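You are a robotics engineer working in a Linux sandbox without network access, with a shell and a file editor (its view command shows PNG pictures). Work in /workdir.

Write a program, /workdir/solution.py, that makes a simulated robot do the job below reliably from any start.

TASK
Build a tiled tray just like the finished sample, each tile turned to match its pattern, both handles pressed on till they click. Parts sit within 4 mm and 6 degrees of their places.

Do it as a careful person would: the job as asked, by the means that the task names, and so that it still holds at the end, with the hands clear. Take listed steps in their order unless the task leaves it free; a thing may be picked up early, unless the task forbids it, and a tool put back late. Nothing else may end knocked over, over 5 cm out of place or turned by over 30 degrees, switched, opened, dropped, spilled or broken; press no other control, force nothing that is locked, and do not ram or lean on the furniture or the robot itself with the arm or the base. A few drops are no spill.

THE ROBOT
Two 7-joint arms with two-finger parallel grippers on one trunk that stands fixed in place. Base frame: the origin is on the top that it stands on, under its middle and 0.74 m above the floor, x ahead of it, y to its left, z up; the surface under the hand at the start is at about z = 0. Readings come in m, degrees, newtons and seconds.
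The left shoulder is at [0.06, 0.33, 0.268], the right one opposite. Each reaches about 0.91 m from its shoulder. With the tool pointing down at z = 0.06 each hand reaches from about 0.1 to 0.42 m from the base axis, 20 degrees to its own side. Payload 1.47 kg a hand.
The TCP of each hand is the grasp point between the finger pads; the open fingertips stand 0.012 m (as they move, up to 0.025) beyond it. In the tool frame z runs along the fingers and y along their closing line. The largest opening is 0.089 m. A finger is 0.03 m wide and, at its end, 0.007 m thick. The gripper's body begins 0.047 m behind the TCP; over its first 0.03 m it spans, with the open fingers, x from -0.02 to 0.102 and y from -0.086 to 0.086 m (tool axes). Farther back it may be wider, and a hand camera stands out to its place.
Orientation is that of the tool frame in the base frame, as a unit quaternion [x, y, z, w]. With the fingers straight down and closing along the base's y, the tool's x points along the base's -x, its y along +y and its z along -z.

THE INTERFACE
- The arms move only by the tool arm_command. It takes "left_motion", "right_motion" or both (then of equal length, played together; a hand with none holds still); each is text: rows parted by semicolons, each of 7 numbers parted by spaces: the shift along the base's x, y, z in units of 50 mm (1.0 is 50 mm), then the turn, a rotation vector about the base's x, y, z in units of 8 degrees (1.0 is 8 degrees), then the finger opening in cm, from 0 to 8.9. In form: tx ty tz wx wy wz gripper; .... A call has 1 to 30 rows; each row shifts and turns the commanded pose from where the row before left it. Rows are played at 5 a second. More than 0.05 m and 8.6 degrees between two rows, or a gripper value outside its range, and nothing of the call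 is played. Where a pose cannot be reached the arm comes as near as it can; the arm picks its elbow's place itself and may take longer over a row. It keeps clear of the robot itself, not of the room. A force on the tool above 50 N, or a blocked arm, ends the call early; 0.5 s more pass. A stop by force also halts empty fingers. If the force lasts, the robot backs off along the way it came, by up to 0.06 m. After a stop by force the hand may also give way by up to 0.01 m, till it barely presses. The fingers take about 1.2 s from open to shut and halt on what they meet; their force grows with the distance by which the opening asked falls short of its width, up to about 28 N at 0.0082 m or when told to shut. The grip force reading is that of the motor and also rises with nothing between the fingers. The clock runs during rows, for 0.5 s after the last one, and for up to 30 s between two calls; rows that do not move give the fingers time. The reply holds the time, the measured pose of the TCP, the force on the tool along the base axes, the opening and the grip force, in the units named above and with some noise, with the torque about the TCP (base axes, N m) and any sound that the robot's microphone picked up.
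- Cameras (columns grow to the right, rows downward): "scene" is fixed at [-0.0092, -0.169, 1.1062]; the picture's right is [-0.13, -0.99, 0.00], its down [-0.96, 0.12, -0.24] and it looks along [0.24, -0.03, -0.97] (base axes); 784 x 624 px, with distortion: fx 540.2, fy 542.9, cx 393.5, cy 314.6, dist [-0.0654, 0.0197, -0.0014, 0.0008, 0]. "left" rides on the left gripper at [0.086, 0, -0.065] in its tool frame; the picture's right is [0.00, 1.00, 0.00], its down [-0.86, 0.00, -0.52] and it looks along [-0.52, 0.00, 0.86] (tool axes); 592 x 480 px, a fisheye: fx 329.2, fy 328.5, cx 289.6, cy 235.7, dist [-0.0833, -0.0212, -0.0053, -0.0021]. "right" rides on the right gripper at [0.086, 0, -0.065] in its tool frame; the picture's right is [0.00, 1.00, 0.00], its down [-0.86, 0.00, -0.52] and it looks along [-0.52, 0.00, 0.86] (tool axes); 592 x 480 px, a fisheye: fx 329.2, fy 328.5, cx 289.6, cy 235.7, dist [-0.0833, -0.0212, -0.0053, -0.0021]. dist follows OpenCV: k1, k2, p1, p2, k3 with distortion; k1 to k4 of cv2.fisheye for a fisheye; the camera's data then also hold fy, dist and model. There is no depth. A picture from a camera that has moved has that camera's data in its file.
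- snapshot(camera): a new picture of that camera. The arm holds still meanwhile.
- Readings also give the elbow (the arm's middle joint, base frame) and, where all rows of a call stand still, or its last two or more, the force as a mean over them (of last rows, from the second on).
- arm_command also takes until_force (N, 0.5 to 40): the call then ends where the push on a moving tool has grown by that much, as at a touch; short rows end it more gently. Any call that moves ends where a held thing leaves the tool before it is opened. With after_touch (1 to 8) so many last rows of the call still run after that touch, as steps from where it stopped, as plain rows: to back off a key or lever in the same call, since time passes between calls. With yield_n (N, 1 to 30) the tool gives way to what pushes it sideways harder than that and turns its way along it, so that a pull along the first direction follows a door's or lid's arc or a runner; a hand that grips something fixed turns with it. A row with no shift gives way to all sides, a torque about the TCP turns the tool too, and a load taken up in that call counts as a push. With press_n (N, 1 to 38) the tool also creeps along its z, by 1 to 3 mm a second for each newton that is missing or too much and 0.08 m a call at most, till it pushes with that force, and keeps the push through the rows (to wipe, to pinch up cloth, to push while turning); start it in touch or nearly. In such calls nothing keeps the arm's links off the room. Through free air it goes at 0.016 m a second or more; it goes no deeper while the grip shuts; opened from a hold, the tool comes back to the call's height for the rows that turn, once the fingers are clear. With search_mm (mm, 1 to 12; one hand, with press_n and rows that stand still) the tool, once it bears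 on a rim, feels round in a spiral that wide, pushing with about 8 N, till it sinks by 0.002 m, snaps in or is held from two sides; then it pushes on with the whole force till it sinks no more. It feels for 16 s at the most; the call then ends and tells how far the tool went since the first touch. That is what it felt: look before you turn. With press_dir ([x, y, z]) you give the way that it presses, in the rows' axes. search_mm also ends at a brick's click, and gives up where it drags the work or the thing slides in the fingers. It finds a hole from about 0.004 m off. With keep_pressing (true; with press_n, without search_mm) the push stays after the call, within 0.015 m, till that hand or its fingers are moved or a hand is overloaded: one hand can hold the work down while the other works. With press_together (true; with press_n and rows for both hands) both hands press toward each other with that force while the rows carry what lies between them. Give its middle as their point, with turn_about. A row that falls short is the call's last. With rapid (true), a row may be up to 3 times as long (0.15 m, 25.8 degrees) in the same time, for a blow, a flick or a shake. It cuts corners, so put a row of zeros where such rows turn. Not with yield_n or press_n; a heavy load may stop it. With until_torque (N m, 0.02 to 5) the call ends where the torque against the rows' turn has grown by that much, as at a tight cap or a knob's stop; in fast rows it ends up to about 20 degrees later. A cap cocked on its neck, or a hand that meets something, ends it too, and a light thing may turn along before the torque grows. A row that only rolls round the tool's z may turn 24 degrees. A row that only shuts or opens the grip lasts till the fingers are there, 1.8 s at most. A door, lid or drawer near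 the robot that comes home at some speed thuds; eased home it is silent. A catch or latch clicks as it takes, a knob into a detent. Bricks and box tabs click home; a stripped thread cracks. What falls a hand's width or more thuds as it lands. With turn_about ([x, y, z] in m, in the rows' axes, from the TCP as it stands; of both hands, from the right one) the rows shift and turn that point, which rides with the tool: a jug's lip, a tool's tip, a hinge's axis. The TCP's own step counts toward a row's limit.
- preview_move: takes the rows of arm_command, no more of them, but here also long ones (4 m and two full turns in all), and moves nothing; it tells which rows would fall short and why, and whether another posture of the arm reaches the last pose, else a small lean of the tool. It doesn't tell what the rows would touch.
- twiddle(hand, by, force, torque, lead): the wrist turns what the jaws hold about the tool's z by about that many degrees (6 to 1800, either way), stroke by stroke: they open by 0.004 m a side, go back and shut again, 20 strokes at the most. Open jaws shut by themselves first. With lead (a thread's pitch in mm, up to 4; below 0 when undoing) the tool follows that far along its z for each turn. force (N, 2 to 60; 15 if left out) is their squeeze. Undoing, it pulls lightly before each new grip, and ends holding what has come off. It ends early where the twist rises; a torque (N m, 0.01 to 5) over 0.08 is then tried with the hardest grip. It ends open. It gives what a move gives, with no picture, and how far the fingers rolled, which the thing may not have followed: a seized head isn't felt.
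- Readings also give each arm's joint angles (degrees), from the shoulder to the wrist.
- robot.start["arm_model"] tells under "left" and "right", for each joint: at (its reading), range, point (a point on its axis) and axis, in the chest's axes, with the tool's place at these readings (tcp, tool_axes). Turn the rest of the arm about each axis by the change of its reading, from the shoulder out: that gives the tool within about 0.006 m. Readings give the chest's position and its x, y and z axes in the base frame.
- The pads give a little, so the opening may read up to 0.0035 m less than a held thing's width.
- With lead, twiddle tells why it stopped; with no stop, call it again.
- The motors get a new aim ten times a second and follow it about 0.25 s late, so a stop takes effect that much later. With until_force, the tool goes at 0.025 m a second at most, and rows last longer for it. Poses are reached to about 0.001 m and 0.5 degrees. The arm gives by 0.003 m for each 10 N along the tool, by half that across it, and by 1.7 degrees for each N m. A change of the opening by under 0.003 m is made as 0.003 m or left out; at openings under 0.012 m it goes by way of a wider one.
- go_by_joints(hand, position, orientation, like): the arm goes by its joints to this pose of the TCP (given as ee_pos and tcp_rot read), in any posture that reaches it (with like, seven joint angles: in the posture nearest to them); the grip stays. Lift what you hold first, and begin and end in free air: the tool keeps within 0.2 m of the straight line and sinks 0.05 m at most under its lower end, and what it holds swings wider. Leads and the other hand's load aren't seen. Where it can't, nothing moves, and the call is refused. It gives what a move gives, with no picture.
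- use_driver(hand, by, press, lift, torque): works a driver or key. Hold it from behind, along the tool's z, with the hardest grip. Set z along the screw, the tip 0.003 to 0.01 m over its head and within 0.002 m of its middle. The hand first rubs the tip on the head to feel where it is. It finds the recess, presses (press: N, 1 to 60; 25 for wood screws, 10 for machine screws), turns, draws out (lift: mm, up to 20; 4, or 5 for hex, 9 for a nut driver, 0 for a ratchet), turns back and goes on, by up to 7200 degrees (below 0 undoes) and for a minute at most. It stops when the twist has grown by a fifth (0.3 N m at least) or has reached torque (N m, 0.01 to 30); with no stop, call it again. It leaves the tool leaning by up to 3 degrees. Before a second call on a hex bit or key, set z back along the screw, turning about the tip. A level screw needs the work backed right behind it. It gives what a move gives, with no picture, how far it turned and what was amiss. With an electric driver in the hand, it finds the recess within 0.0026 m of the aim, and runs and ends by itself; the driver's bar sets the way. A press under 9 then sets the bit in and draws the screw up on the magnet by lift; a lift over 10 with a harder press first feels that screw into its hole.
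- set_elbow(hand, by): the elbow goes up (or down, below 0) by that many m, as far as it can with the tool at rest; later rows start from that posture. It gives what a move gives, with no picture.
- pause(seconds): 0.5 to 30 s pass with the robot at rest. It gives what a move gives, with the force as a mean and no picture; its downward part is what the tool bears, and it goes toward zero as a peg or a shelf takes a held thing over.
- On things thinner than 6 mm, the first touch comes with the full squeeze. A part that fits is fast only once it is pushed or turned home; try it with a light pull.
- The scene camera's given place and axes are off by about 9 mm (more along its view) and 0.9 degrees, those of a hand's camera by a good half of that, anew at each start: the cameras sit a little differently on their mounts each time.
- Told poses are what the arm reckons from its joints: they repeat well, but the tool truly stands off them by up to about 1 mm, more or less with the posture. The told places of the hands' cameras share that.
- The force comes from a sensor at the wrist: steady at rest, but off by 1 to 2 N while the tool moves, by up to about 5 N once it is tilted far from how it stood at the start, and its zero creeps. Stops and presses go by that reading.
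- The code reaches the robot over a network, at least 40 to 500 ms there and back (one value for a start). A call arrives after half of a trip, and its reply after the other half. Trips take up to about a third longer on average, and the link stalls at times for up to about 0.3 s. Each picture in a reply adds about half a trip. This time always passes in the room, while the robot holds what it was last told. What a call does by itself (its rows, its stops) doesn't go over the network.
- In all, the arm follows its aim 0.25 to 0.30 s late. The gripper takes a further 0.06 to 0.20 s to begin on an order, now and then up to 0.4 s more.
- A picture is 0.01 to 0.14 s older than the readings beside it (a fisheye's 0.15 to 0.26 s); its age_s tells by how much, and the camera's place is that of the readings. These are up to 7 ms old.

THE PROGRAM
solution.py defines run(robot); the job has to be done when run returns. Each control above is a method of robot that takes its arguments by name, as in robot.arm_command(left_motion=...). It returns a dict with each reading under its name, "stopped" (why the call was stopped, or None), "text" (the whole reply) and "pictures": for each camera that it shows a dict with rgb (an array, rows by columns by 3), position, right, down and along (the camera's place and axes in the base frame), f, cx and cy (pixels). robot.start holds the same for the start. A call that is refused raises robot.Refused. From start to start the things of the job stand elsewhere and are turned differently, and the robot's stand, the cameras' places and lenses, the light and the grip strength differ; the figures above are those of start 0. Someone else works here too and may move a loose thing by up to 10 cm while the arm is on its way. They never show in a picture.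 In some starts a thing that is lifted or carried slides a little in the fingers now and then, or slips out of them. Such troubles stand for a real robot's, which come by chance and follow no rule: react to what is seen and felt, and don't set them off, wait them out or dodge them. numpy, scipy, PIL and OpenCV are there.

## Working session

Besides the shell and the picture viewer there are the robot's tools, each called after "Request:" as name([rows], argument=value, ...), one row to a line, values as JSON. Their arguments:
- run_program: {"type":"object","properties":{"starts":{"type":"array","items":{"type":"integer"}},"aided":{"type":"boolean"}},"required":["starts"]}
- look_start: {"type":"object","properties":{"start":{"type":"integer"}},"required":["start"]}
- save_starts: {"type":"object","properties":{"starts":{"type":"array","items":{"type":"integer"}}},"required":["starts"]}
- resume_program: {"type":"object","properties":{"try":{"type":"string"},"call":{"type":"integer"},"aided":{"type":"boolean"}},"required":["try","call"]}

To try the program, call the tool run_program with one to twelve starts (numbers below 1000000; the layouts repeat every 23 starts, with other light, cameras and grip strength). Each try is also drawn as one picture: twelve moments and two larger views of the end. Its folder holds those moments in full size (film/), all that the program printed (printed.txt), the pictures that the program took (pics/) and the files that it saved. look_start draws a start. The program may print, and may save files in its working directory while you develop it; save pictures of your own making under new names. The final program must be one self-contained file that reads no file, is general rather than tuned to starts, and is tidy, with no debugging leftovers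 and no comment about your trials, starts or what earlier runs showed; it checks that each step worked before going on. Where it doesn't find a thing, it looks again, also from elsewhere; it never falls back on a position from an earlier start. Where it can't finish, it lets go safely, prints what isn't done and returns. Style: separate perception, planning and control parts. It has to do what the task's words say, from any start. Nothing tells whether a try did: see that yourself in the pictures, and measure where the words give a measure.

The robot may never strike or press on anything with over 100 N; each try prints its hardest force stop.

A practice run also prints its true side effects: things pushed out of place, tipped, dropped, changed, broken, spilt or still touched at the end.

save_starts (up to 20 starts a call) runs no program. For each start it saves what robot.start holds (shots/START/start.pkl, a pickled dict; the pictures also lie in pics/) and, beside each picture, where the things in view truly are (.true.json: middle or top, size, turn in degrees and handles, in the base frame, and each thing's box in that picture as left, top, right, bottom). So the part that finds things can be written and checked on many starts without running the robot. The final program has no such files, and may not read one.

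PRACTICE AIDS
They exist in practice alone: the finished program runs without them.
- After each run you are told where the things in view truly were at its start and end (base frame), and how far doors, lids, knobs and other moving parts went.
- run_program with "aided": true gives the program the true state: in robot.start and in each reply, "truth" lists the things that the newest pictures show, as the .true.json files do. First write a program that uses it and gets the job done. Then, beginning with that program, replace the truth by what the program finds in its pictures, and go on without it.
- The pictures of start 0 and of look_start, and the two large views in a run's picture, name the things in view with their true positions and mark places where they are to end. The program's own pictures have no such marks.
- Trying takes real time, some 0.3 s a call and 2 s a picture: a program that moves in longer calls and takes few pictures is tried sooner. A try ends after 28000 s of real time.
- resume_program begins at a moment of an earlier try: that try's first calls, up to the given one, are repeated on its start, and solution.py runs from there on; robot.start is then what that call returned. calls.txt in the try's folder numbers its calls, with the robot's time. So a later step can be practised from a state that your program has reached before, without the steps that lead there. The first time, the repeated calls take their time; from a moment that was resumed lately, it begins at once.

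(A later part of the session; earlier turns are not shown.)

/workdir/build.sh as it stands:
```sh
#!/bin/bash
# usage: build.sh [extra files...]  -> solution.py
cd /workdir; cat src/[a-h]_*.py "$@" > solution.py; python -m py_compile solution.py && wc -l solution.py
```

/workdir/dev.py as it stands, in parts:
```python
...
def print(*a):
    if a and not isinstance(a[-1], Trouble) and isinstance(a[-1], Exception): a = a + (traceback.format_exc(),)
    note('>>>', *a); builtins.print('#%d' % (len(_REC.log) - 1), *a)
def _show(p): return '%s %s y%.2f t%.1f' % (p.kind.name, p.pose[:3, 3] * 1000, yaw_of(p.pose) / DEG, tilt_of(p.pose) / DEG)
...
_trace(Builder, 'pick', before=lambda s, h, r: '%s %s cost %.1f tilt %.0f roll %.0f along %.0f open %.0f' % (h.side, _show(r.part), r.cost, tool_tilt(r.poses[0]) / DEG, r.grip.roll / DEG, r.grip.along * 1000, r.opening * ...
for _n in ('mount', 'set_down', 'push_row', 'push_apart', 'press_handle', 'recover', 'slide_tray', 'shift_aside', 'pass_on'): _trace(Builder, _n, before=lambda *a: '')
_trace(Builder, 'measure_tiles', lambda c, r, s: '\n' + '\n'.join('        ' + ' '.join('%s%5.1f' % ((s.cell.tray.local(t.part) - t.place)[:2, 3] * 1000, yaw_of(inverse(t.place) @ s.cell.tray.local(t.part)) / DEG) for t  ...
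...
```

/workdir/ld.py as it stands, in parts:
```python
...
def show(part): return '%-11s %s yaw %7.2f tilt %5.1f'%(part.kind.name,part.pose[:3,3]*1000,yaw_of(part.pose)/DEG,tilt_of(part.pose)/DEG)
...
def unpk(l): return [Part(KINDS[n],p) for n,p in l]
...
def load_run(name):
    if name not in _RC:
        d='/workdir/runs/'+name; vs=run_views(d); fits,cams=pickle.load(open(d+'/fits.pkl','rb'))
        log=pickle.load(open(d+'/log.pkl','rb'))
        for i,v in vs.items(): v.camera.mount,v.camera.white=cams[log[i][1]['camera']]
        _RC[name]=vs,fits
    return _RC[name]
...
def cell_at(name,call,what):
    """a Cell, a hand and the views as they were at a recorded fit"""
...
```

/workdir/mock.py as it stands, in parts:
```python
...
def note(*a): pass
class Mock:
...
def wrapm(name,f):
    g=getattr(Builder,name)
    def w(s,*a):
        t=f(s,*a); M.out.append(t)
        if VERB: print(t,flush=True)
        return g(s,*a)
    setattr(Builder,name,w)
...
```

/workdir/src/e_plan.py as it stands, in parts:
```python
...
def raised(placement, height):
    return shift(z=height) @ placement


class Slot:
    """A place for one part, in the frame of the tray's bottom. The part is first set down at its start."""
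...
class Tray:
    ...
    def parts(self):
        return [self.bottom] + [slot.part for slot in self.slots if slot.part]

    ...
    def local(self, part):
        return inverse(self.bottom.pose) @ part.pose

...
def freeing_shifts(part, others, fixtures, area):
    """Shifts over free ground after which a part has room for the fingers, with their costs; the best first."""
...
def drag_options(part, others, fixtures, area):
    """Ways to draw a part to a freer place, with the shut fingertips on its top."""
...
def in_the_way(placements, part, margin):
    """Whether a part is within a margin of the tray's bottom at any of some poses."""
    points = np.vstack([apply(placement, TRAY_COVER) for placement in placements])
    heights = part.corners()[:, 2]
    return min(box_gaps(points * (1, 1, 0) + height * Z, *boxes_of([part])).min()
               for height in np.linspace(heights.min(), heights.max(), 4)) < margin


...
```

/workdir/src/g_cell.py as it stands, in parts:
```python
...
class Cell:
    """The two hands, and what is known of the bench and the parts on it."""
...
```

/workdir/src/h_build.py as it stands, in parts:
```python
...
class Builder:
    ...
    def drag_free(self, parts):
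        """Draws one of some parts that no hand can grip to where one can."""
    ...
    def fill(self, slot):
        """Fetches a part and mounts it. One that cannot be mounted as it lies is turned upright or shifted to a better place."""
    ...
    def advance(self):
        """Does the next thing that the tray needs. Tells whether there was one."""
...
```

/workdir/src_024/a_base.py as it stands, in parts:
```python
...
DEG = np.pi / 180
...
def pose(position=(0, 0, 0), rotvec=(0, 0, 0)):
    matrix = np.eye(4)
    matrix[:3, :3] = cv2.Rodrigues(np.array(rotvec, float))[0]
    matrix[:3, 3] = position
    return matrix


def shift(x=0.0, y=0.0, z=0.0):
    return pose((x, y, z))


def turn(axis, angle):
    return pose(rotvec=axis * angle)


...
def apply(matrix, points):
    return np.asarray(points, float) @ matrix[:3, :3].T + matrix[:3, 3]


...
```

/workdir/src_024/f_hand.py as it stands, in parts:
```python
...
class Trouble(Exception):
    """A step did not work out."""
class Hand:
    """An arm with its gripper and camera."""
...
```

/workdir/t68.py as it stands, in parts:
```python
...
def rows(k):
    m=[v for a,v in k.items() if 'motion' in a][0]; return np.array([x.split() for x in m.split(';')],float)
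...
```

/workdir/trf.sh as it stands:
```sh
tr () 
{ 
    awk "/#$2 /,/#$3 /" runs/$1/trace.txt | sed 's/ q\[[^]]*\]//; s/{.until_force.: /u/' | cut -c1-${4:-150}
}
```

```bash
cd /workdir && cat src/g_cell.py src/f_hand.py
```

```text
# ======================================================================================
# Control: both hands at the bench, and keeping track of what lies on it
# ======================================================================================

PART_COUNTS = {LONG_RAIL: 2, SHORT_RAIL: 2, HANDLE: 2, CORNER: 4, BORDER: 6, FLOWER: 2}
CALIBRATION_LOOKS = [(.08, 0, .15), (.1, -.1, .3), (0, -.07, .15), (-.08, 0, .15), (-.1, .1, .3), (0, .06, .18), (0, 0, .15),
                     (-.1, -.1, .26), (.1, .1, .26), (-.06, -.06, .16), (.06, .06, .16), (0, -.12, .22), (0, 0, .2)]
SURVEY_POINTS = [(.26, .02), (.4, .02), (.2, -.27), (.42, -.27), (.45, -.5), (.42, -.7), (.17, -.68), (.2, -.48)]


class Cell:
    """The two hands, and what is known of the bench and the parts on it."""

    def __init__(self, robot):
        readings = dict(robot.start)
        self.left, self.right = self.hands = [Hand(robot, side, readings) for side in ("left", "right")]
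        self.first_views = {hand: hand.view_of(robot.start["pictures"][hand.side]) for hand in self.hands}
        self.active, self.parking, self.refused = None, {}, []
        self.fixtures, self.rack, self.area = [], None, None
        self.tray, self.loose = None, []
        self.chance = np.random.default_rng(0)

    def other(self, hand):
        return self.left if hand is self.right else self.right

    def parts(self):
        """The low things on the bench."""
        return ([self.rack] if self.rack else []) + (self.tray.parts() if self.tray else []) + self.loose

    def take_away(self, part):
        self.loose = [other for other in self.loose if other is not part]
        for slot in self.tray.slots:
            slot.part = None if slot.part is part else slot.part

    def scenery(self, view=None, hand=None):
        """All that may hide a thing, with what a hand carries."""
        carried = [Part(hand.held.kind, view.tool @ hand.held.pose)] if hand and hand.held else []
        return self.fixtures + [Part(PEDESTALS, np.eye(4))] + self.parts() + carried

    # ---- getting about

    def obstacles(self, hand):
        """What a hand has to keep clear of once it is given the bench."""
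        other = self.other(hand)
        posture = self.parking_of(other) if other is self.active else other.posture
        return Obstacles(hand.arm, self.fixtures, self.parts(), other.arm.spheres(posture, other.spheres())[:2])

    def plan(self, hand, options, opening=None):
        """The best of some ways: through free air for the hand as it is or, with an opening, up close to the parts."""
        spheres, margins = (hand.spheres(), WIDE_MARGINS) if opening is None else (hand_spheres(opening), 0.0)
        return best_reach(self.obstacles(hand), options, spheres, hand.posture, margins)

    def travel_to(self, hand, posture):
        for _ in range(8):
            routes = (plan_route(self.obstacles(hand), hand.posture, posture, hand.spheres(), margins, self.refused,
                                 bool(hand.held)) for margins in (WIDE_MARGINS, NARROW_MARGINS))
            route = next(filter(None, routes), None)
            if route is None:
                break
            while route and hand.go(route[0]):
                route.pop(0)
            if not route:
                return
            self.refused.append((hand.posture, route[0]))
        raise Trouble(f"no clear way for the {hand.side} arm")

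    def parking_of(self, hand):
        """A posture that is up and out of the other hand's way."""
        if hand not in self.parking:
            outward = 1 if hand is self.left else -1
            options = [Reach([tool_pose(hand.arm.base + (0.3 * np.cos(heading), 0.3 * np.sin(heading), 0.3), heading + yaw)],
                             -2 * outward * heading)
                       for heading in outward * np.arange(0, 71, 10) * DEG for yaw in np.array([90, 180, 270]) * DEG]
            obstacles = Obstacles(hand.arm, self.fixtures, [], (MAST[:, :3], MAST[:, 3]))
            reach = best_reach(obstacles, options, hand_spheres(WIDE_OPEN))
            if reach is None:
                raise Trouble(f"no place to park the {hand.side} hand")
            self.parking[hand] = reach.posture
        return self.parking[hand]

    def make_way_for(self, hand):
        if hand is not self.active:
            self.travel_to(self.other(hand), self.parking_of(self.other(hand)))
            self.active = hand

    def use(self, hand):
        """Gives the bench to a hand and makes its camera ready."""
        self.make_way_for(hand)
        if not hand.camera.calibrated:
            self.calibrate(hand)

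    # ---- looking

    def look_at(self, hand, target, distance, unlike=()):
        """Takes a picture of a point from about that far, if it can from another side than some earlier views."""
        reach = self.plan(hand, viewing_options(target, distance, [yaw_of(view.tool) + np.pi for view in unlike]))
        if reach is None:
            raise Trouble(f"the {hand.side} hand cannot look at {np.round(target, 2)}")
        self.travel_to(hand, reach.posture)
        return hand.look()

    def find_rack(self):
        """Finds the twelve tiles, and by them the rack and the bench's fixtures."""
        for hand, view in self.first_views.items():
            hand.camera.white = bench_colour([view])
        view = self.first_views[self.left]
        tiles = find_tiles(view, np.array([RACK_X, view.eye[1], TILE_ON_RACK]), 0.3)
        for attempt in range(8):
            middle = np.array([RACK_X, 0.3 - 0.1 * attempt, TILE_ON_RACK])
            if tiles:
                middle[1] = rack_middle(tiles)
                self.fixtures, self.rack = [Part(FIXTURES, shift(y=middle[1]))], Part(RACK, shift(y=middle[1]))
                self.area, self.loose = BENCH_TOP + (0, middle[1]), tiles
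            if len(tiles) >= (12 if attempt < 3 else 10):
                return
            view = self.look_at(self.left, middle, 0.32, [view] if attempt else [])
            tiles = apart(find_tiles(view, middle, 0.3) + tiles, 0.04)
        raise Trouble(f"found {len(tiles)} of the twelve tiles")

    def calibrate(self, hand):
        """Looks at the tiles from all sides and from near and far, to find how the hand's camera sits."""
        tiles = [part for part in self.parts() if part.kind in TILES]
        centre = np.append(np.median([tile.pose[:2, 3] for tile in tiles], axis=0), TILE_ON_RACK)
        toward = (hand.arm.base - centre)[:2]
        centre[:2] += unit(toward) * np.clip(norm(toward) - 0.5, 0, 0.08)
        views = []
        for x, y, distance in CALIBRATION_LOOKS:
            try:
                views.append(self.look_at(hand, centre + (x, y, 0), distance, views[-3:]))
            except Trouble:
                continue
            if len(views) >= 7:
                hand.camera.white = bench_colour(views + [self.first_views[hand]])
                hand.camera.calibrated = calibrate(hand.camera, views, centre)
                if hand.camera.calibrated:
                    return
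        raise Trouble(f"could not calibrate the {hand.side} camera")

    def survey(self):
        """Finds the tray and all parts anew, looking from other sides while any is missing. Names what stays missing."""
        self.use(self.right)
        self.right.open_to(WIDE_OPEN)
        views, taken = [], {}
        for distance in (0.34, 0.28, 0.24):
            earlier, views = views, []
            looks = [("tray", self.tray.bottom.pose[:3, 3], 0.21)] * 2 if self.tray else []
            looks += [(point, apply(self.rack.pose, (*point, 0)), distance) for point in SURVEY_POINTS]
            for name, target, away in looks:
                target = target + self.chance.uniform(-0.015, 0.015, 3) * (1, 1, 0)
                try:
                    views.append(self.look_at(self.right, target, away, taken.get(name, [])))
                    taken[name] = views[-1:]
                except Trouble:
                    continue
            missing = self.take_stock(views, earlier)
            if not missing or self.loose_of(UPTURNED):
                break
        return missing

    def take_stock(self, views, earlier):
        """Sorts what some pictures show into the tray's slots and the loose parts. Names what is missing."""
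        self.loose = []
        if not self.find_tray(views):
            return [BOARD.name]
        tray = self.tray
        for slot in tray.tiles:
            slot.part = None
        for kind in (*RAILS, HANDLE):
            for part in find_shapes(views, kind, self.lacking(kind), self.area, self.scenery()):
                self.sort_in(part)
            for slot in tray.slots:
                if slot.kind is kind and self.lacking(kind):
                    slot.part = slot.part or self.part_in(slot, views)
        for tile in all_tiles(views + earlier, self.scenery()):
            self.sort_in(tile)
        self.loose += find_shapes(views, UPTURNED, sum(map(self.lacking, TILES)), self.area, self.scenery())
        return [kind.name for kind in PART_COUNTS if self.lacking(kind)]

    def loose_of(self, *kinds):
        return [part for part in self.loose if part.kind in kinds]

    def lacking(self, kind):
        return max(PART_COUNTS[kind] - sum(part.kind is kind for part in self.parts()), 0)

    def sort_in(self, part):
        for slot in self.tray.slots:
            if slot.kind is part.kind and not slot.part and slot.holds(self.tray.local(part)):
                slot.part = part
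                return
        self.loose.append(part)

    def find_tray(self, views):
        """Finds the tray as it is built so far, wherever it stands."""
        if self.tray is None:
            bottoms = find_shapes(views, BOARD, 1, self.area, self.scenery())
            self.tray = Tray(bottoms[0]) if bottoms else None
            return bool(bottoms)
        if self.fit_tray(views):
            return True
        woodwork, others = self.tray.woodwork(), [part for part in self.scenery() if part not in self.tray.parts()]
        anchor, fits = woodwork[:2][-1], []
        for guess in footprint_guesses(views, Part(anchor.kind, shift(z=anchor.pose[2, 3])), self.area, others, 6):
            for half_turn in symmetries(anchor.kind):
                jump = guess.pose @ half_turn @ inverse(anchor.pose)
                jumped = [Part(part.kind, jump @ part.pose) for part in woodwork]
                change, match = fit_outlines(views, jumped, flat_doubt(4, 2.5), others)
                fits.append((match - 0.05 * abs(yaw_of(jump)), change @ jump))
        match, change = max(fits, key=lambda fit: fit[0], default=(0, None))
        if match > 0.6:
            self.tray.move(change)
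        return match > 0.6

    def follow_tray(self, hand, view=None):
        """Brings the tray's pose up to date from where the hand is or, failing that, from higher up and other sides."""
        views, posture = [view or hand.look()], hand.posture
        while not self.fit_tray(views[-1:], hand):
            if len(views) == 3:
                raise Trouble("the tray is no longer where it was")
            views.append(self.look_at(hand, self.tray.bottom.pose[:3, 3], 0.2, views))
        if len(views) > 1:
            self.travel_to(hand, posture)

    def fit_tray(self, views, hand=None):
        """Fits the tray where it is believed to be. Tells whether it is there."""
        bottom = self.tray.bottom.pose
        self.tray.move(flat_pose(*bottom[:2, 3], 8 * MM, yaw_of(bottom)) @ inverse(bottom))
        change, match = fit_outlines(views, self.tray.woodwork(), flat_doubt(2, 1), self.scenery(views[0], hand))
        if match > 0.6:
            self.tray.move(change)
        return match > 0.6

    def part_in(self, slot, views):
        """The part that the pictures show at a slot's start, or None."""
        expected = Part(slot.kind, self.tray.bottom.pose @ slot.start)
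        on_pins = Doubt((.5, .5, 2 if slot.kind is HANDLE else .3), (.2, .2, .2))
        doubt = Doubt((1.5, 1.5, 1.5), (1, 1, 2)) if slot.kind in TILES else on_pins
        part, match = fit_part(views, expected, doubt, [other for other in self.scenery() if other is not slot.part])
        return part if slot.holds(self.tray.local(part)) and match > good_match(slot.kind) else None

    def check_held(self, hand, view):
        """Finds how far a part has slid in the fingers, if need be in other light and against another ground."""
        views, posture = [view], hand.posture
        while (slid := self.measure_held(hand, views[-1])) is None:
            if len(views) == 3:
                raise Trouble(f"the {hand.held.kind.name} does not sit in the fingers as it should")
            ground = blend(view.tool, self.tray.bottom.pose, len(views) / 2)[:3, 3] * (1, 1, 0)
            views.append(self.look_at(hand, ground, 0.22, views))
        if len(views) > 1:
            self.travel_to(hand, posture)
        return slid

    def measure_held(self, hand, view):
        """Finds how a part sits in the fingers. Tells how far it has slid, or None if it is not seen.

        Its depth shows poorly, so that is taken to be as gripped unless it has clearly sunk or slid.
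        """
        kind, frame = hand.held.kind, view.tool @ shift(z=fingertip(hand.held_width) - 0.005)
        usual, wide = Doubt((3, 0.5, 0.3), (0.5, 1.5, 0.3), frame), Doubt((6, 0.5, 5), (2, 6, 0.5), frame)
        expected, others = Part(kind, view.tool @ hand.held.pose), self.scenery()
        free, free_match = fit_part([view], expected, wide, others)
        part, match = fit_part([view], expected, usual, others)
        slides = free.corners() - expected.corners()
        slid = (norm(slides).max() > 6 * MM or slides[:, 2].mean() < -1.8 * MM) if kind in TILES else norm(slides).max() > 14 * MM
        if free_match > good_match(kind) and (slid or match < 0.5):
            part = fit_part([view], free, wide, others)[0]
        elif match < 0.5:
            return None
        hand.held.pose = inverse(view.tool) @ part.pose
        return norm(part.corners() - expected.corners()).max()
# ======================================================================================
# Control: one hand
# ======================================================================================

WIDE_OPEN = 0.089


class Trouble(Exception):
    """A step did not work out."""


class Hand:
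    """An arm with its gripper and camera."""

    def __init__(self, robot, side, readings):
        self.robot, self.side, self.readings = robot, side, readings
        self.arm = Arm(side, robot.start["arm_model"][side])
        self.camera = Camera()
        self.aim, self.opening = self.tool, WIDE_OPEN   # what the robot was last told
        self.held, self.held_width = None, 0.0          # a Part, with its pose in the tool frame
        self.sounds = []

    def reading(self, name):
        return np.array(self.readings[f"{self.side}_{name}"], float)

    @property
    def tool(self):
        return pose(self.reading("ee_pos"), Rotation.from_quat(self.reading("tcp_rot")).as_rotvec())

    @property
    def posture(self):
        return self.reading("joint angles") * DEG

    @property
    def width(self):
        return float(self.reading("gripper_width"))

    @property
    def nodding_torque(self):
        """The torque about the line along which the fingers close."""
        return self.reading("torque") @ self.tool[:3, 1]

    def grips(self, width):
        return -5 * MM < self.width - width < 2 * MM

    def heard_click(self):
        """Whether something has clicked since this was last asked."""
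        sounds, self.sounds = self.sounds, []
        return any(word in sound for sound in sounds for word in ("snap", "click"))

    def spheres(self):
        held = [part_spheres(self.held)] if self.held else []
        return np.vstack([hand_spheres(self.width), finger_spheres(self.width)] + held)

    def _take_in(self, reply, aims):
        """Notes a reply, and how far along its aims the tool got. Gives the reason if it was stopped."""
        self.readings.update(reply)
        self.sounds += [str(reply["heard"])] if reply.get("heard") else []
        self.aim = aims[-1]
        row = re.search(r"row (\d+)", reply["stopped"] or "")
        if "is now the measured one" in reply["text"] or (reply["stopped"] and not row):
            self.aim = self.tool
        elif row:       # the aim falls back to where the tool is, but stays turned as in that row
            last = min(int(row[1]), len(aims) - 1)
            self.aim = pose(self.reading("ee_pos"), rotvec_of(blend(aims[last - 1], aims[last], 0.7)))
        if self.held and not self.grips(self.held_width):
            lost, self.held = self.held, None
            raise Trouble(f"a {lost.kind.name} is not in the {self.side} hand")
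        return reply["stopped"]

    def view_of(self, picture):
        return View(picture, self.camera, self.reading("ee_pos"), self.width)

    def look(self):
        return self.view_of(self.robot.snapshot(camera=self.side)["pictures"][self.side])

    def go(self, posture):
        """Goes straight in the joints to a posture. Tells whether the robot took the order."""
        goal = self.arm.tool_poses(posture)
        try:
            reply = self.robot.go_by_joints(hand=self.side, position=goal[:3, 3].tolist(), like=(posture / DEG).tolist(),
                                            orientation=Rotation.from_matrix(goal[:3, :3]).as_quat().tolist())
        except self.robot.Refused:
            return False
        if self._take_in(reply, [self.aim, goal]) or gap_between(self.tool, goal)[0] > 0.01:
            self.aim = self.tool
            raise Trouble(f"the {self.side} arm was stopped on its way: {reply['stopped']}")
        return True

    def play(self, goals, step, **options):
        """Takes the tool straight from pose to pose in rows of a step's length. Gives the reason if it was stopped."""
        aims = [self.aim]
        for start, goal in zip([self.aim, *goals], goals):
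            distance, angle = gap_between(start, goal)
            count = int(max(distance / step, angle / (350 * DEG * step))) + 1
            aims += [blend(start, goal, (row + 1) / count) for row in range(count)]
        for first in range(0, len(aims) - 1, 30):
            some = aims[first:first + 31]
            rows = [np.r_[(b - a)[:3, 3] / 0.05, rotvec_of(b @ inverse(a)) / (8 * DEG), self.opening * 100]
                    for a, b in zip(some, some[1:])]
            motion = ";".join(" ".join(f"{value:.5f}" for value in row) for row in rows)
            stopped = self._take_in(self.robot.arm_command(**{f"{self.side}_motion": motion}, **options), some)
            if stopped:
                return stopped
        return None

    def move(self, *goals, step=0.02):
        """Moves through free air. The rows are relative, so what the tool misses its goal by is made up for in the next move."""
        if abs(goals[-1] - self.aim).max() < 1e-5:
            return
        if self.play(goals, step) or gap_between(self.tool, goals[-1])[0] > 5 * MM:
            raise Trouble(f"the {self.side} hand does not get to where it should")
        distance, angle = gap_between(self.tool, self.aim)
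        self.aim = pose(blend(self.aim, self.tool, 1 if distance > MM else 0.5)[:3, 3],
                        rotvec_of(self.tool if angle > 0.35 * DEG else self.aim))

    def rise(self, height):
        self.play([raised(self.aim, min(height, 0.012)), raised(self.aim, height)], 0.02)

    def feel(self, goal, step, force):
        """Moves till the goal or till a touch. Gives the distance that is left."""
        way = unit((goal - self.aim)[:3, 3])
        self.play([goal], step, until_force=force)
        return (goal - self.tool)[:3, 3] @ way

    def press_down(self, touch, force):
        """Presses straight down on a thing that the tool touches at a pose, and lifts off again.

        The arm yields outward as well as upward, so its aim sinks on a slant. With no force given, the robot's own stop at
        50 N ends the press.
        """
        give, clear = self.arm.give(self.posture, 60 * Z), raised(touch, 3 * MM)
        self.move(clear, step=8 * MM)
        self.play([touch, shift(*-give) @ touch], norm(give) / 24, **({"until_force": force} if force else {}))
        self.play([touch, raised(touch, 0.01)], 8 * MM)

    def open_to(self, opening):
        if abs(opening - self.opening) > MM:
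            self.opening = opening
            self.play([self.aim], 0.02)

    def grasp(self, part, width):
        """Shuts on a part that lies between the fingers, which centres it and turns it square to them."""
        self.held, self.held_width = squared(Part(part.kind, inverse(self.tool) @ part.pose)), width
        self.open_to(max(width - 0.01, 0))

    def release(self, slack):
        """Opens a little. Gives the part as it was last held."""
        part, self.held = Part(self.held.kind, self.tool @ self.held.pose), None
        self.open_to(self.held_width + slack)
        return part
```

```bash
cd /workdir && cat flipdev.py mockflip.py ld.py; cat mock.py
```

```text
_advance, _flipped = Builder.advance, []
def _adv(s):
    c = s.cell
    if len(_flipped) < 1 and all(slot.part for slot in c.tray.long_rails):
        _flipped.append(1)
        hand = s.pick_anyhow(c.loose_of(*TILES))
        hand.held = Part(UPTURNED, hand.held.pose @ shift(z=-.0045))
        s.pass_on(hand, [family[0] for family in grips_of(UPTURNED, 0) if family[0].roll])
        s.set_down(c.other(hand), hand)
        raise Trouble("TEST: a tile was laid face down")
    return _advance(s)
Builder.advance = _adv
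src=open('/workdir/mock.py').read().replace("if __name__=='__main__':","if False:")
exec(src)
for n in map(int,sys.argv[1:]):
    M=Mock(n); c=M.cell=Cell(M); c.world=WORLDS[n]; t=time.time(); b=Builder(c); b.recover()
    for k in (0,5):
        tile=c.loose_of(*TILES)[k]; c.take_away(tile); up=Part(UPTURNED,tile.pose@shift(z=-.0045)); c.loose.append(up)
        try: b.turn_face_up([up]); M.out.append(show(c.loose[-1]))
        except Trouble as e: M.out.append('!!%s'%e); break
    print(n,'ry %.2f'%c.rack.pose[1,3],' '.join(M.out),'high %.2f'%M.high,'%.0fs'%(time.time()-t),flush=True)
import glob,os
os.environ.setdefault('OMP_NUM_THREADS','1'); os.environ.setdefault('OPENBLAS_NUM_THREADS','1')
for f in sorted(glob.glob('/workdir/src/[a-h]_*.py')): exec(compile(open(f).read(),f,'exec'))
import pickle,time,json,sys
np.set_printoptions(precision=2,suppress=True,linewidth=180)
def load_pic(path):
    p=json.load(open(path[:-4]+'.json')); p['rgb']=cv2.imread(path)[...,::-1].copy(); return p
def pic_view(path,cam,opening=.0888):
    p=load_pic(path); axes=Rotation.from_matrix(np.array([p['right'],p['down'],p['along']]).T).as_matrix()
    pos=np.array(p['position'])-axes@NOMINAL_MOUNT[:3,:3].T@NOMINAL_MOUNT[:3,3]
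    return View(p,cam,pos,opening)
def truth(s):
    th={}
    for c in ('scene','left','right'):
        for t in json.load(open(f'/workdir/shots/{s%23}/pics/000_{c}.true.json'))['things']: th[(t['name'],tuple(t['centre']))]=t
    return list(th.values())
def overlay(view,parts,scale=2,col=(0,255,0)):
    im=cv2.resize(np.ascontiguousarray(view.picture['rgb'][...,::-1]),None,fx=scale,fy=scale,interpolation=cv2.INTER_CUBIC)
    for part in parts:
        eye=apply(inverse(part.pose),view.eye)
        for so in part.kind.solids:
            for a,b in so.outline(eye)[0]:
                n=int(norm(a-b)/.003)+2; P=view.project(apply(part.pose,np.linspace(a,b,n)))
                for u,v in (P+.5)*scale-.5:
                    if 0<=u<im.shape[1]-1 and 0<=v<im.shape[0]-1: im[int(round(v)),int(round(u))]=col
    return im
import re
def run5_views(s,cam):
    fs=sorted(glob.glob(f'/workdir/runs/005_start{s}/pics/*_right.png'))[1:]
    lines=open(f'/workdir/runs/005_start{s}/printed.txt').read().split('\n')
    ps=[np.array(re.search(r'p\[(.*?)\]',lines[i-1]).group(1).split(),float)/1000 for i,l in enumerate(lines) if 'snap' in l and ' r p[' in lines[i-1]]
    assert len(ps)==len(fs)==16
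    return [View(load_pic(f),cam,p,w) for f,p,w in zip(fs,ps,[.0888]*12+[.062,.03,.016,0])]
def survey_data(s):
    cams=pickle.load(open('/workdir/cams.pkl','rb')); cam=Camera(); cam.mount,cam.white,ry=cams[s]
    vs=run5_views(s,cam); return vs[6:12],ry,vs[12:]
def run4_views():
    cam=survey_data(0)[0][0].camera; last=None; vs=[]
    for e in pickle.load(open('/workdir/runs/004_start0/log.pkl','rb')):
        for r in e:
            if not isinstance(r,dict): continue
            if 'right_ee_pos' in r: last=r
            p=r if 'rgb' in r else (r.get('pictures') or {}).get('right')
            if p and last: vs.append(View(p,cam,last['right_ee_pos'],last['right_gripper_width']))
    return vs
def show(part): return '%-11s %s yaw %7.2f tilt %5.1f'%(part.kind.name,part.pose[:3,3]*1000,yaw_of(part.pose)/DEG,tilt_of(part.pose)/DEG)
def sheet(name,ims,cols=3):
    ims=list(ims)
    while len(ims)%cols: ims.append(ims[0]*0)
    cv2.imwrite('/workdir/view/'+name,np.vstack([np.hstack(ims[i:i+cols]) for i in range(0,len(ims),cols)]),[1,93])
import re
def run_views(d):
    """call number -> view, with the calibrated camera"""
    log=pickle.load(open(d+'/log.pkl','rb')); cams={'left':Camera(),'right':Camera()}; vs={}; last=None
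    tr=open(d+'/trace.txt').read(); files=[f for f in sorted(glob.glob(d+'/pics/*.png'),key=lambda f:int(os.path.basename(f).split('_')[0])) if '/000_' not in f]
    for m in re.finditer(r'snap \d+\n\s+calibrate <calibrate True \[(.*?)\] \[(.*?)\]',tr):
        n=int(re.findall(r'#(\d+) snap',tr[:m.start()+8])[-1]); side=log[n][1]['camera']
        cams[side].mount=NOMINAL_MOUNT@pose(*(np.array(g.split(),float)/1000 for g in m.groups()))
    for i,(name,kw,r) in enumerate(log):
        if isinstance(r,str): continue
        if 'right_ee_pos' in r: last=r
        if name=='snapshot':
            c=kw['camera']; vs[i]=View(load_pic(files.pop(0)),cams[c],last[c+'_ee_pos'],last[c+'_gripper_width'])
    for c in cams.values():
        mine=[v for v in vs.values() if v.camera is c][:7]
        if mine: c.white=bench_colour(mine)
    return vs
KINDS={k.name:k for k in (UPTURNED,*TILES,*RAILS,HANDLE,BOARD,RACK,FIXTURES,PEDESTALS)}
def unpk(l): return [Part(KINDS[n],p) for n,p in l]
_RC={}
def load_run(name):
    if name not in _RC:
        d='/workdir/runs/'+name; vs=run_views(d); fits,cams=pickle.load(open(d+'/fits.pkl','rb'))
        log=pickle.load(open(d+'/log.pkl','rb'))
        for i,v in vs.items(): v.camera.mount,v.camera.white=cams[log[i][1]['camera']]
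        _RC[name]=vs,fits
    return _RC[name]
class _R: pass
def cell_at(name,call,what):
    """a Cell, a hand and the views as they were at a recorded fit"""
    vs,fits=load_run(name); f=[f for n,c,f in fits if n==what and c==call][0]
    r=_R(); r.start=pickle.load(open('/workdir/shots/0/start.pkl','rb')); c=Cell(r); sc=unpk(f['scenery'])
    c.fixtures=[p for p in sc if p.kind is FIXTURES]; c.rack=[p for p in sc if p.kind is RACK][0]; c.area=BENCH_TOP+(0,c.rack.pose[1,3])
    n=0
    if f['tray']:
        tp=unpk(f['tray']); c.tray=Tray(tp[0]); n=len(tp)
        for p in tp[1:]: min((s for s in c.tray.slots if s.kind is p.kind),key=lambda s:norm(s.start[:3,3]-c.tray.local(p)[:3,3])).part=p
    c.loose=sc[3+n:]; h=c.right
    if f.get('held'): h.held=unpk(f['held'])[0]; h.held_width=f.get('width',0)
    return c,h,[vs[i] for i in f['views']]
def show_hits(view,parts,others,doubt=None,scale=1.3):
    im=cv2.resize(np.ascontiguousarray(view.picture['rgb'][...,::-1]),None,fx=scale,fy=scale,interpolation=cv2.INTER_CUBIC)
    doubt=doubt or flat_doubt(2,1); others=[o for o in others if o not in parts]
    pr=Profiles([view],parts,others,doubt,doubt.frame_for(parts[0]),3,.0007)
    P=np.vstack([outline_points(view,p,parts,others)[0] for p in parts]); hits=pr.steps[:,abs(pr.offsets)<=1].max(1); lev=pr.leverage().max(1)
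    for (u,v),h,w in zip((view.project(P)+.5)*scale-.5,hits,pr.weights): cv2.circle(im,(int(u),int(v)),1+int(w>.5),(int(255*(1-h)),int(255*h),int(255*(1-h))),-1)
    cv2.putText(im,str((hits@pr.leverage()).round(2)),(5,20),0,.6,(0,255,255),2)
    return im
"""kinematic stand-in: perception is an oracle.  mock.py STARTS"""
exec(open('/workdir/ld.py').read())
import traceback
WORLDS=pickle.load(open('/workdir/worlds.pkl','rb')); VERB=os.environ.get('V')
def note(*a): pass
class Mock:
    class Refused(Exception): pass
    def __init__(s,n):
        s.start=pickle.load(open(f'/workdir/shots/{n}/start.pkl','rb')); s.n=0; s.out=[]; s.high=0
        s.arm={h:Arm(h,s.start['arm_model'][h]) for h in ('left','right')}; s.q={h:np.array(s.start[h+'_joint angles'])*DEG for h in s.arm}
    def reply(s,h,opening=None):
        s.n+=1; T=s.arm[h].tool_poses(s.q[h]); hand=getattr(s.cell,h)
        r={h+'_ee_pos':T[:3,3],h+'_tcp_rot':Rotation.from_matrix(T[:3,:3]).as_quat(),h+'_joint angles':s.q[h]/DEG,'text':'','stopped':None}
        if hand.held and T[2,3]>s.high: s.high=T[2,3]
        if opening is not None: r[h+'_gripper_width']=hand.held_width if hand.held else .016 if abs(opening-.006)<1e-6 else opening
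        return r
    def go_by_joints(s,hand,position,like,orientation): s.q[hand]=np.array(like)*DEG; return s.reply(hand)
    def arm_command(s,**kw):
        h='left' if 'left_motion' in kw else 'right'; arm=s.arm[h]; T=getattr(s.cell,h).aim.copy()
        for row in kw[h+'_motion'].split(';'):
            r=np.array(row.split(),float); p=T[:3,3]+r[:3]*.05; T=pose(rotvec=r[3:6]*8*DEG)@T; T[:3,3]=p
            q=arm.follow(s.q[h][None],T,2)[-1,0]
            if not np.isfinite(q).all() or not arm.within_range(q,4*DEG): s.out.append('RANGE %s %s from %s in %s'%((q/DEG).round(),T[:3,3].round(3),(s.q[h]/DEG).round(),[sys._getframe(i).f_code.co_name for i in (2,3,4)])); break
            s.q[h]=q
        r=s.reply(h,r[6]/100)
        if sys._getframe(2).f_code.co_name=='touch_pins': r['stopped']='touch'
        return r
class V:
    def __init__(s,hand): s.tool=hand.tool
Hand.look=lambda s:V(s)
fit_loose=lambda v,p,o:(Part(p.kind,p.pose),1.); fit_part=lambda v,p,d,o:(Part(p.kind,p.pose),1.); fit_outlines=lambda *a:(np.eye(4),1.)
bench_colour=lambda v:np.ones(3)
def calibrate(cam,views,c): M.out.append("cal%d"%len(views)); return True
def find_rack(s):
    ps=unpk(s.world); ry=ps[0].pose[1,3]; s.fixtures,s.rack,s.area=[Part(FIXTURES,shift(y=ry))],ps[0],BENCH_TOP+(0,ry); s.loose=[p for p in ps if p.kind in TILES]
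def take_stock(s,v,e):
    if s.tray is None:
        ps=unpk(s.world); s.tray=Tray(ps[1]); s.loose=ps[2:]
    if len(v)<8: M.out.append('views%d'%len(v))
    return []
Cell.find_rack,Cell.take_stock=find_rack,take_stock
def wrapm(name,f):
    g=getattr(Builder,name)
    def w(s,*a):
        t=f(s,*a); M.out.append(t)
        if VERB: print(t,flush=True)
        return g(s,*a)
    setattr(Builder,name,w)
wrapm('pick',lambda s,h,r:(r.part.kind.name[0].upper() if h.side=='left' else r.part.kind.name[0])+('/%d'%round(tool_tilt(r.poses[0])/DEG) if tool_tilt(r.poses[0])>2*DEG else ''))
wrapm('set_down',lambda *a:'v'); wrapm('slide_tray',lambda s,g:'SLIDE%s'%((g-s.cell.tray.bottom.pose)[:2,3]*100).round()); wrapm('push_row',lambda *a:'>'); wrapm('press_handle',lambda *a:'P')
wrapm('pass_on',lambda *a:'<>')
_print=print
def print(*a,**k):
    if a and a[0]=='Setback:':
        M.out.append('!!'+(str(a[1]) if isinstance(a[1],Trouble) else traceback.format_exc())+'!!')
    else: _print(*a,**k)
MAX_SETBACKS=2; Pins.correct=lambda *a:None; Hand.nodding_torque=0.; Hand.heard_click=lambda s:True; wrapm('push_apart',lambda *a:'W')
def simulate(n,world):
    global M
    M=Mock(n); c=M.cell=Cell(M); c.world=world; t=time.time(); b=Builder(c); b.build()
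    print('%2d'%n,'ry %.2f'%c.rack.pose[1,3],' '.join(M.out),'| calls',M.n,'high %.2f'%M.high,'%.0fs'%(time.time()-t),flush=True)
    return c
if __name__=='__main__':
    for n in map(int,sys.argv[1:]): simulate(n,WORLDS[n])
```

```bash
cd /workdir && sed -i "s/'slide_tray', 'shift_aside', 'pass_on')/'slide_tray', 'shift_aside', 'pass_on', 'drag_free')/" dev.py && cat > t95.py <<'EOF'
exec(open('/workdir/ld.py').read())
vs,fits=load_run('024_start74')
print([(n,c) for n,c,f in fits if c>380][:30])
EOF
timeout 200 python t95.py; grep -n "take_stock" runs/024_start74/trace.txt | head; . trf.sh; tr 024_start74 425 460 | cut -c1-200 | head -70
```

```text
[('measure_held', 389), ('fit_tray', 389), ('fit_tray', 396), ('take_stock', 427), ('fit_tray', 427), ('take_stock', 447), ('fit_tray', 447), ('take_stock', 467), ('fit_tray', 467), ('take_stock', 487), ('fit_tray', 487), ('take_stock', 507), ('fit_tray', 507), ('take_stock', 527), ('fit_tray', 527), ('take_stock', 547), ('fit_tray', 547), ('take_stock', 567), ('fit_tray', 567), ('take_stock', 587), ('fit_tray', 587), ('take_stock', 607), ('fit_tray', 607), ('take_stock', 627), ('fit_tray', 627), ('take_stock', 647), ('fit_tray', 647), ('take_stock', 667), ('fit_tray', 667), ('take_stock', 687)]
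37:       take_stock <g missing []
196:       take_stock <g missing []
318:       take_stock <g missing []
399:       take_stock <g missing []
460:       take_stock <g missing []
587:       take_stock <g missing []
722:       take_stock <g missing []
767:       take_stock <g missing []
812:       take_stock <g missing []
857:       take_stock <g missing []
   #425 snap 117
   #426 t874 go_ r p[ 244.5 -419.9  254. ] F[0.1, -0.3, -0.3] w88.8/0 offlike 1  
   #427 snap 118
       fit_outlines <fit_tray m0.97 moved [-0.41 -0.34 -0.38] 0.12
       take_stock <g missing []
          rack [ 0.   45.71  0.  ] y0.00 t0.0
          tray bottom [ 364.56 -206.98    7.62] y-89.42 t0.0
          long rail [ 448.9  -206.08   17.6 ] y-89.50 t0.1
          long rail [ 280.03 -207.82   17.62] y-89.46 t0.0
          corner tile [ 413.12 -112.2    17.29] y0.28 t0.1
          border tile [ 415.92 -174.17   16.46] y0.49 t0.0
          border tile [ 416.55 -238.     16.34] y0.54 t0.1
          corner tile [ 417.1  -302.66   16.25] y-89.40 t0.1
          corner tile [ 312.09 -110.96   16.3 ] y90.46 t0.1
          loose short rail [ 395.2  -552.23    9.52] y0.23 t0.0
          loose short rail [ 459.97 -505.64    9.41] y5.45 t0.0
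          loose handle [ 291.15 -621.84    5.97] y154.38 t95.0
          loose handle [ 158.09 -714.      5.69] y-21.88 t95.0
          loose border tile [ 318.51 -168.33   16.31] y-166.69 t0.1
          loose border tile [370.19 134.62  16.7 ] y-0.70 t0.0
          loose border tile [200.48  47.81  16.93] y86.08 t0.0
          loose border tile [208.38 133.1   16.94] y-1.62 t0.0
          loose flower tile [285.11 -39.09  15.35] y-0.31 t0.0
          loose flower tile [369.82  41.86  16.44] y3.85 t0.0
          loose corner tile [455.19 134.6   16.31] y88.08 t0.1
SHIFT_ASIDE 
>>> Setback: no hand can take a border tile
RECOVER 
   #428 t893 go_ r p[ 361.  -196.3  140.7] F[0.3, -0.3, -0.2] w88.8/0 offlike 1  
   #429 snap 119
   #430 t896 go_ r p[ 346.6 -188.8  140.8] F[0.4, -0.1, -0.1] w88.8/0 offlike 1  
   #431 snap 120
   #432 t899 go_ r p[242.5  27.4 254.7] F[0.5, 0.0, -0.2] w88.8/0 offlike 2  
   #433 snap 121
   #434 t902 go_ r p[376.5  30.6 254.8] F[-0.2, -0.1, -0.1] w88.8/0 offlike 3  
   #435 snap 122
   #436 t907 go_ r p[ 229.7 -227.5  254.8] F[-0.1, -0.6, -0.2] w88.8/0 offlike 1  
   #437 snap 123
   #438 t909 go_ r p[ 389.1 -199.1  256.6] F[-0.1, -0.1, -0.3] w88.8/0 offlike 1  
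   #439 snap 124
   #440 t911 go_ r p[ 439.5 -434.5  256.2] F[0.2, -0.3, -0.3] w88.8/0 offlike 1  
   #441 snap 125
   #442 t914 go_ r p[ 385.  -624.5  254.3] F[0.4, 0.1, -0.2] w88.8/0 offlike 1  
   #443 snap 126
   #444 t916 go_ r p[ 191.5 -646.9  257.2] F[-0.2, -0.3, 0.0] w88.8/0 offlike 1  
   #445 snap 127
   #446 t918 go_ r p[ 211.6 -463.4  256.7] F[0.3, -0.1, -0.2] w88.8/0 offlike 0  
   #447 snap 128
       fit_outlines <fit_tray m0.98 moved [ 0.    0.04 -0.48] -0.05
       take_stock <g missing []
          rack [ 0.   45.71  0.  ] y0.00 t0.0
          tray bottom [ 364.56 -206.94    7.52] y-89.47 t0.1
          long rail [ 448.9  -206.12   17.54] y-89.55 t0.1
          long rail [ 280.03 -207.71   17.48] y-89.52 t0.0
          corner tile [ 413.82 -111.45   16.31] y0.17 t0.0
          border tile [ 415.98 -174.4    16.37] y0.35 t0.1
          border tile [ 416.41 -238.23   16.3 ] y0.39 t0.1
          corner tile [ 416.71 -302.76   16.3 ] y-89.64 t0.1
          corner tile [ 312.31 -110.91   16.07] y90.29 t0.1
          loose short rail [ 395.29 -552.19    9.66] y0.15 t0.0
          loose short rail [ 459.81 -505.61    9.42] y5.36 t0.0
          loose handle [ 158.33 -713.48    5.82] y-21.78 t95.0
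          loose handle [ 291.32 -621.99    6.24] y154.34 t95.0
          loose border tile [ 318.59 -168.36   16.15] y-166.81 t0.1
          loose border tile [207.62 133.7   16.39] y-1.69 t0.1
          loose border tile [370.   134.91  16.18] y-0.71 t0.0
          loose border tile [199.71  48.33  16.54] y86.01 t0.1
          loose flower tile [369.71  41.94  16.03] y3.86 t0.0
          loose corner tile [455.04 134.72  16.29] y88.10 t0.1
          loose flower tile [284.84 -39.03  16.31] y-0.29 t0.0
```

```bash
cd /workdir && cat > t96.py <<'EOF'
src=open('/workdir/mock.py').read().replace("if __name__=='__main__':","if False:")
exec(src)
vs,fits=load_run('024_start74')
c0,h,views=cell_at('024_start74',447,'fit_tray')
f=[f for n,c,f in fits if n=='take_stock' and c==447][0]
sc=unpk(f['scenery']); n=len(f['tray'])
M=Mock(74%23); c=M.cell=Cell(M); c.fixtures,c.rack,c.area,c.tray=c0.fixtures,c0.rack,c0.area,c0.tray; c.loose=sc[3+n:]
for hh in c.hands: hh.camera.calibrated=True
for p in c.parts(): print(show(p))
b=Builder(c); t=time.time()
stray=[p for p in c.loose if in_the_way([c.tray.bottom.pose],p,.024)]
print([show(p) for p in stray])
sh=freeing_shifts(stray[0],[p for p in c.parts() if p is not stray[0]],c.fixtures,c.area); print(time.time()-t)
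for k,s in sh[:8]: print(round(k,2),s*1000)
op=drag_options(stray[0],c.parts(),c.fixtures,c.area); print(len(op),time.time()-t)
_feel=Hand.feel
def feel(s,g,st,f):
    if sys._getframe(1).f_code.co_name=='drag_free': _feel(s,raised(g,.008),st,f); return .008
    return _feel(s,g,st,f)
Hand.feel=feel
wrapm('drag_free',lambda *a:'DRAG')
for i in range(4):
    b.advance(); print(M.out,time.time()-t)
EOF
timeout 500 python t96.py
```

```text
rack        [ 0.   45.71  0.  ] yaw    0.00 tilt   0.0
tray bottom [ 364.56 -206.98    7.62] yaw  -89.42 tilt   0.0
long rail   [ 448.9  -206.08   17.6 ] yaw  -89.50 tilt   0.1
long rail   [ 280.03 -207.82   17.62] yaw  -89.46 tilt   0.0
corner tile [ 413.12 -112.2    17.29] yaw    0.28 tilt   0.1
border tile [ 415.92 -174.17   16.46] yaw    0.49 tilt   0.0
border tile [ 416.55 -238.     16.34] yaw    0.54 tilt   0.1
corner tile [ 417.1  -302.66   16.25] yaw  -89.40 tilt   0.1
corner tile [ 312.09 -110.96   16.3 ] yaw   90.46 tilt   0.1
short rail  [ 395.2  -552.23    9.52] yaw    0.23 tilt   0.0
short rail  [ 459.97 -505.64    9.41] yaw    5.45 tilt   0.0
handle      [ 291.15 -621.84    5.97] yaw  154.38 tilt  95.0
handle      [ 158.09 -714.      5.69] yaw  -21.88 tilt  95.0
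border tile [ 318.51 -168.33   16.31] yaw -166.69 tilt   0.1
border tile [370.19 134.62  16.7 ] yaw   -0.70 tilt   0.0
border tile [200.48  47.81  16.93] yaw   86.08 tilt   0.0
border tile [208.38 133.1   16.94] yaw   -1.62 tilt   0.0
flower tile [285.11 -39.09  15.35] yaw   -0.31 tilt   0.0
flower tile [369.82  41.86  16.44] yaw    3.85 tilt   0.0
corner tile [455.19 134.6   16.31] yaw   88.08 tilt   0.1
['border tile [ 318.51 -168.33   16.31] yaw -166.69 tilt   0.1']
0.3563377857208252
0.25 [12.  0.  0.]
0.25 [ -0. -12.   0.]
0.25 [  3.11 -11.59   0.  ]
0.25 [  6.   -10.39   0.  ]
0.33 [16.  0.  0.]
0.33 [15.45  4.14  0.  ]
0.33 [ -0. -16.   0.]
0.33 [  4.14 -15.45   0.  ]
200 0.7823891639709473
['DRAG', 'b', 'v'] 2.9792909622192383
['DRAG', 'b', 'v', 'b'] 3.7684695720672607
['DRAG', 'b', 'v', 'b', 'b'] 4.501486539840698
['DRAG', 'b', 'v', 'b', 'b', 'c'] 5.286350727081299
```

```bash
cd /workdir && cat > dragdev.py <<'EOF'

_advance, _staged = Builder.advance, []
def _drag(s, part, step):
    global freeing_shifts
    keep, freeing_shifts = freeing_shifts, lambda *a: [(0.0, step)]
    try: s.drag_free([part])
    finally: freeing_shifts = keep
def _adv(s):
    c = s.cell; tray = c.tray
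    if 1 not in _staged and tray.rows[0][0].part and not tray.rows[0][1].part:
        _staged.append(1)
        slot = tray.rows[0][1]
        fake = Slot(slot.kind, slot.place, shift(0.008, -0.012) @ slot.start @ turn(Z, 13 * DEG))
        s.fill(fake)
        c.loose.append(fake.part)
        here = tray.local(fake.part)[:3, 3]; first = tray.local(tray.rows[0][0].part)[:3, 3]
        goal = np.array([first[0] + 0.0565, 0.046, here[2]])
        note('TEST drag from', here * 1000, 'to', goal * 1000, 'world', apply(tray.bottom.pose, goal) * 1000)
        _drag(s, fake.part, tray.bottom.pose[:3, :3] @ (goal - here))
        raise Trouble("TEST: a tile was dragged askew into a corner")
    if 2 not in _staged and tray.rows[1][1].part and not tray.rows[1][2].part:
        _staged.append(2)
        part = tray.rows[1][1].part
        note('TEST drag', _show(part))
        _drag(s, part, tray.bottom.pose[:3, :3] @ np.array([0.007, 0, 0]))
        raise Trouble("TEST: a tile was dragged toward an empty slot")
    return _advance(s)
Builder.advance = _adv
EOF
./build.sh dev.py dragdev.py && (timeout 400 python mock.py 18 1 5 12 > o1.txt 2>&1; cat o1.txt)
```

```text
2630 solution.py
18 ry -0.06 cal7 l l v SLIDE[  7. -12.] SLIDE[ 1. -4.] l c b b c c b b c b f f b > > > s > > > s h <> <> h <> <> P P | calls 455 high 0.26 37s
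 1 ry 0.25 cal7 l SLIDE[-6.  3.] l C cal7 B B C C B B C B/14 F F B/14 v B > > > s > > > s h/3 <> <> h/3 <> <> P P | calls 440 high 0.29 37s
 5 ry 0.05 cal7 l SLIDE[-2.  3.] l c v c b b c/3 c b b c b f f b > > > s > > > s h/3 <> <> h/3 <> <> P P | calls 432 high 0.32 35s
12 ry 0.26 cal7 l SLIDE[0. 0.] l C cal7 B B C C B B C B/14 F F B/14 v B > > > s > > > s h/3 <> <> h/27 <> <> P P | calls 441 high 0.22 36s
```

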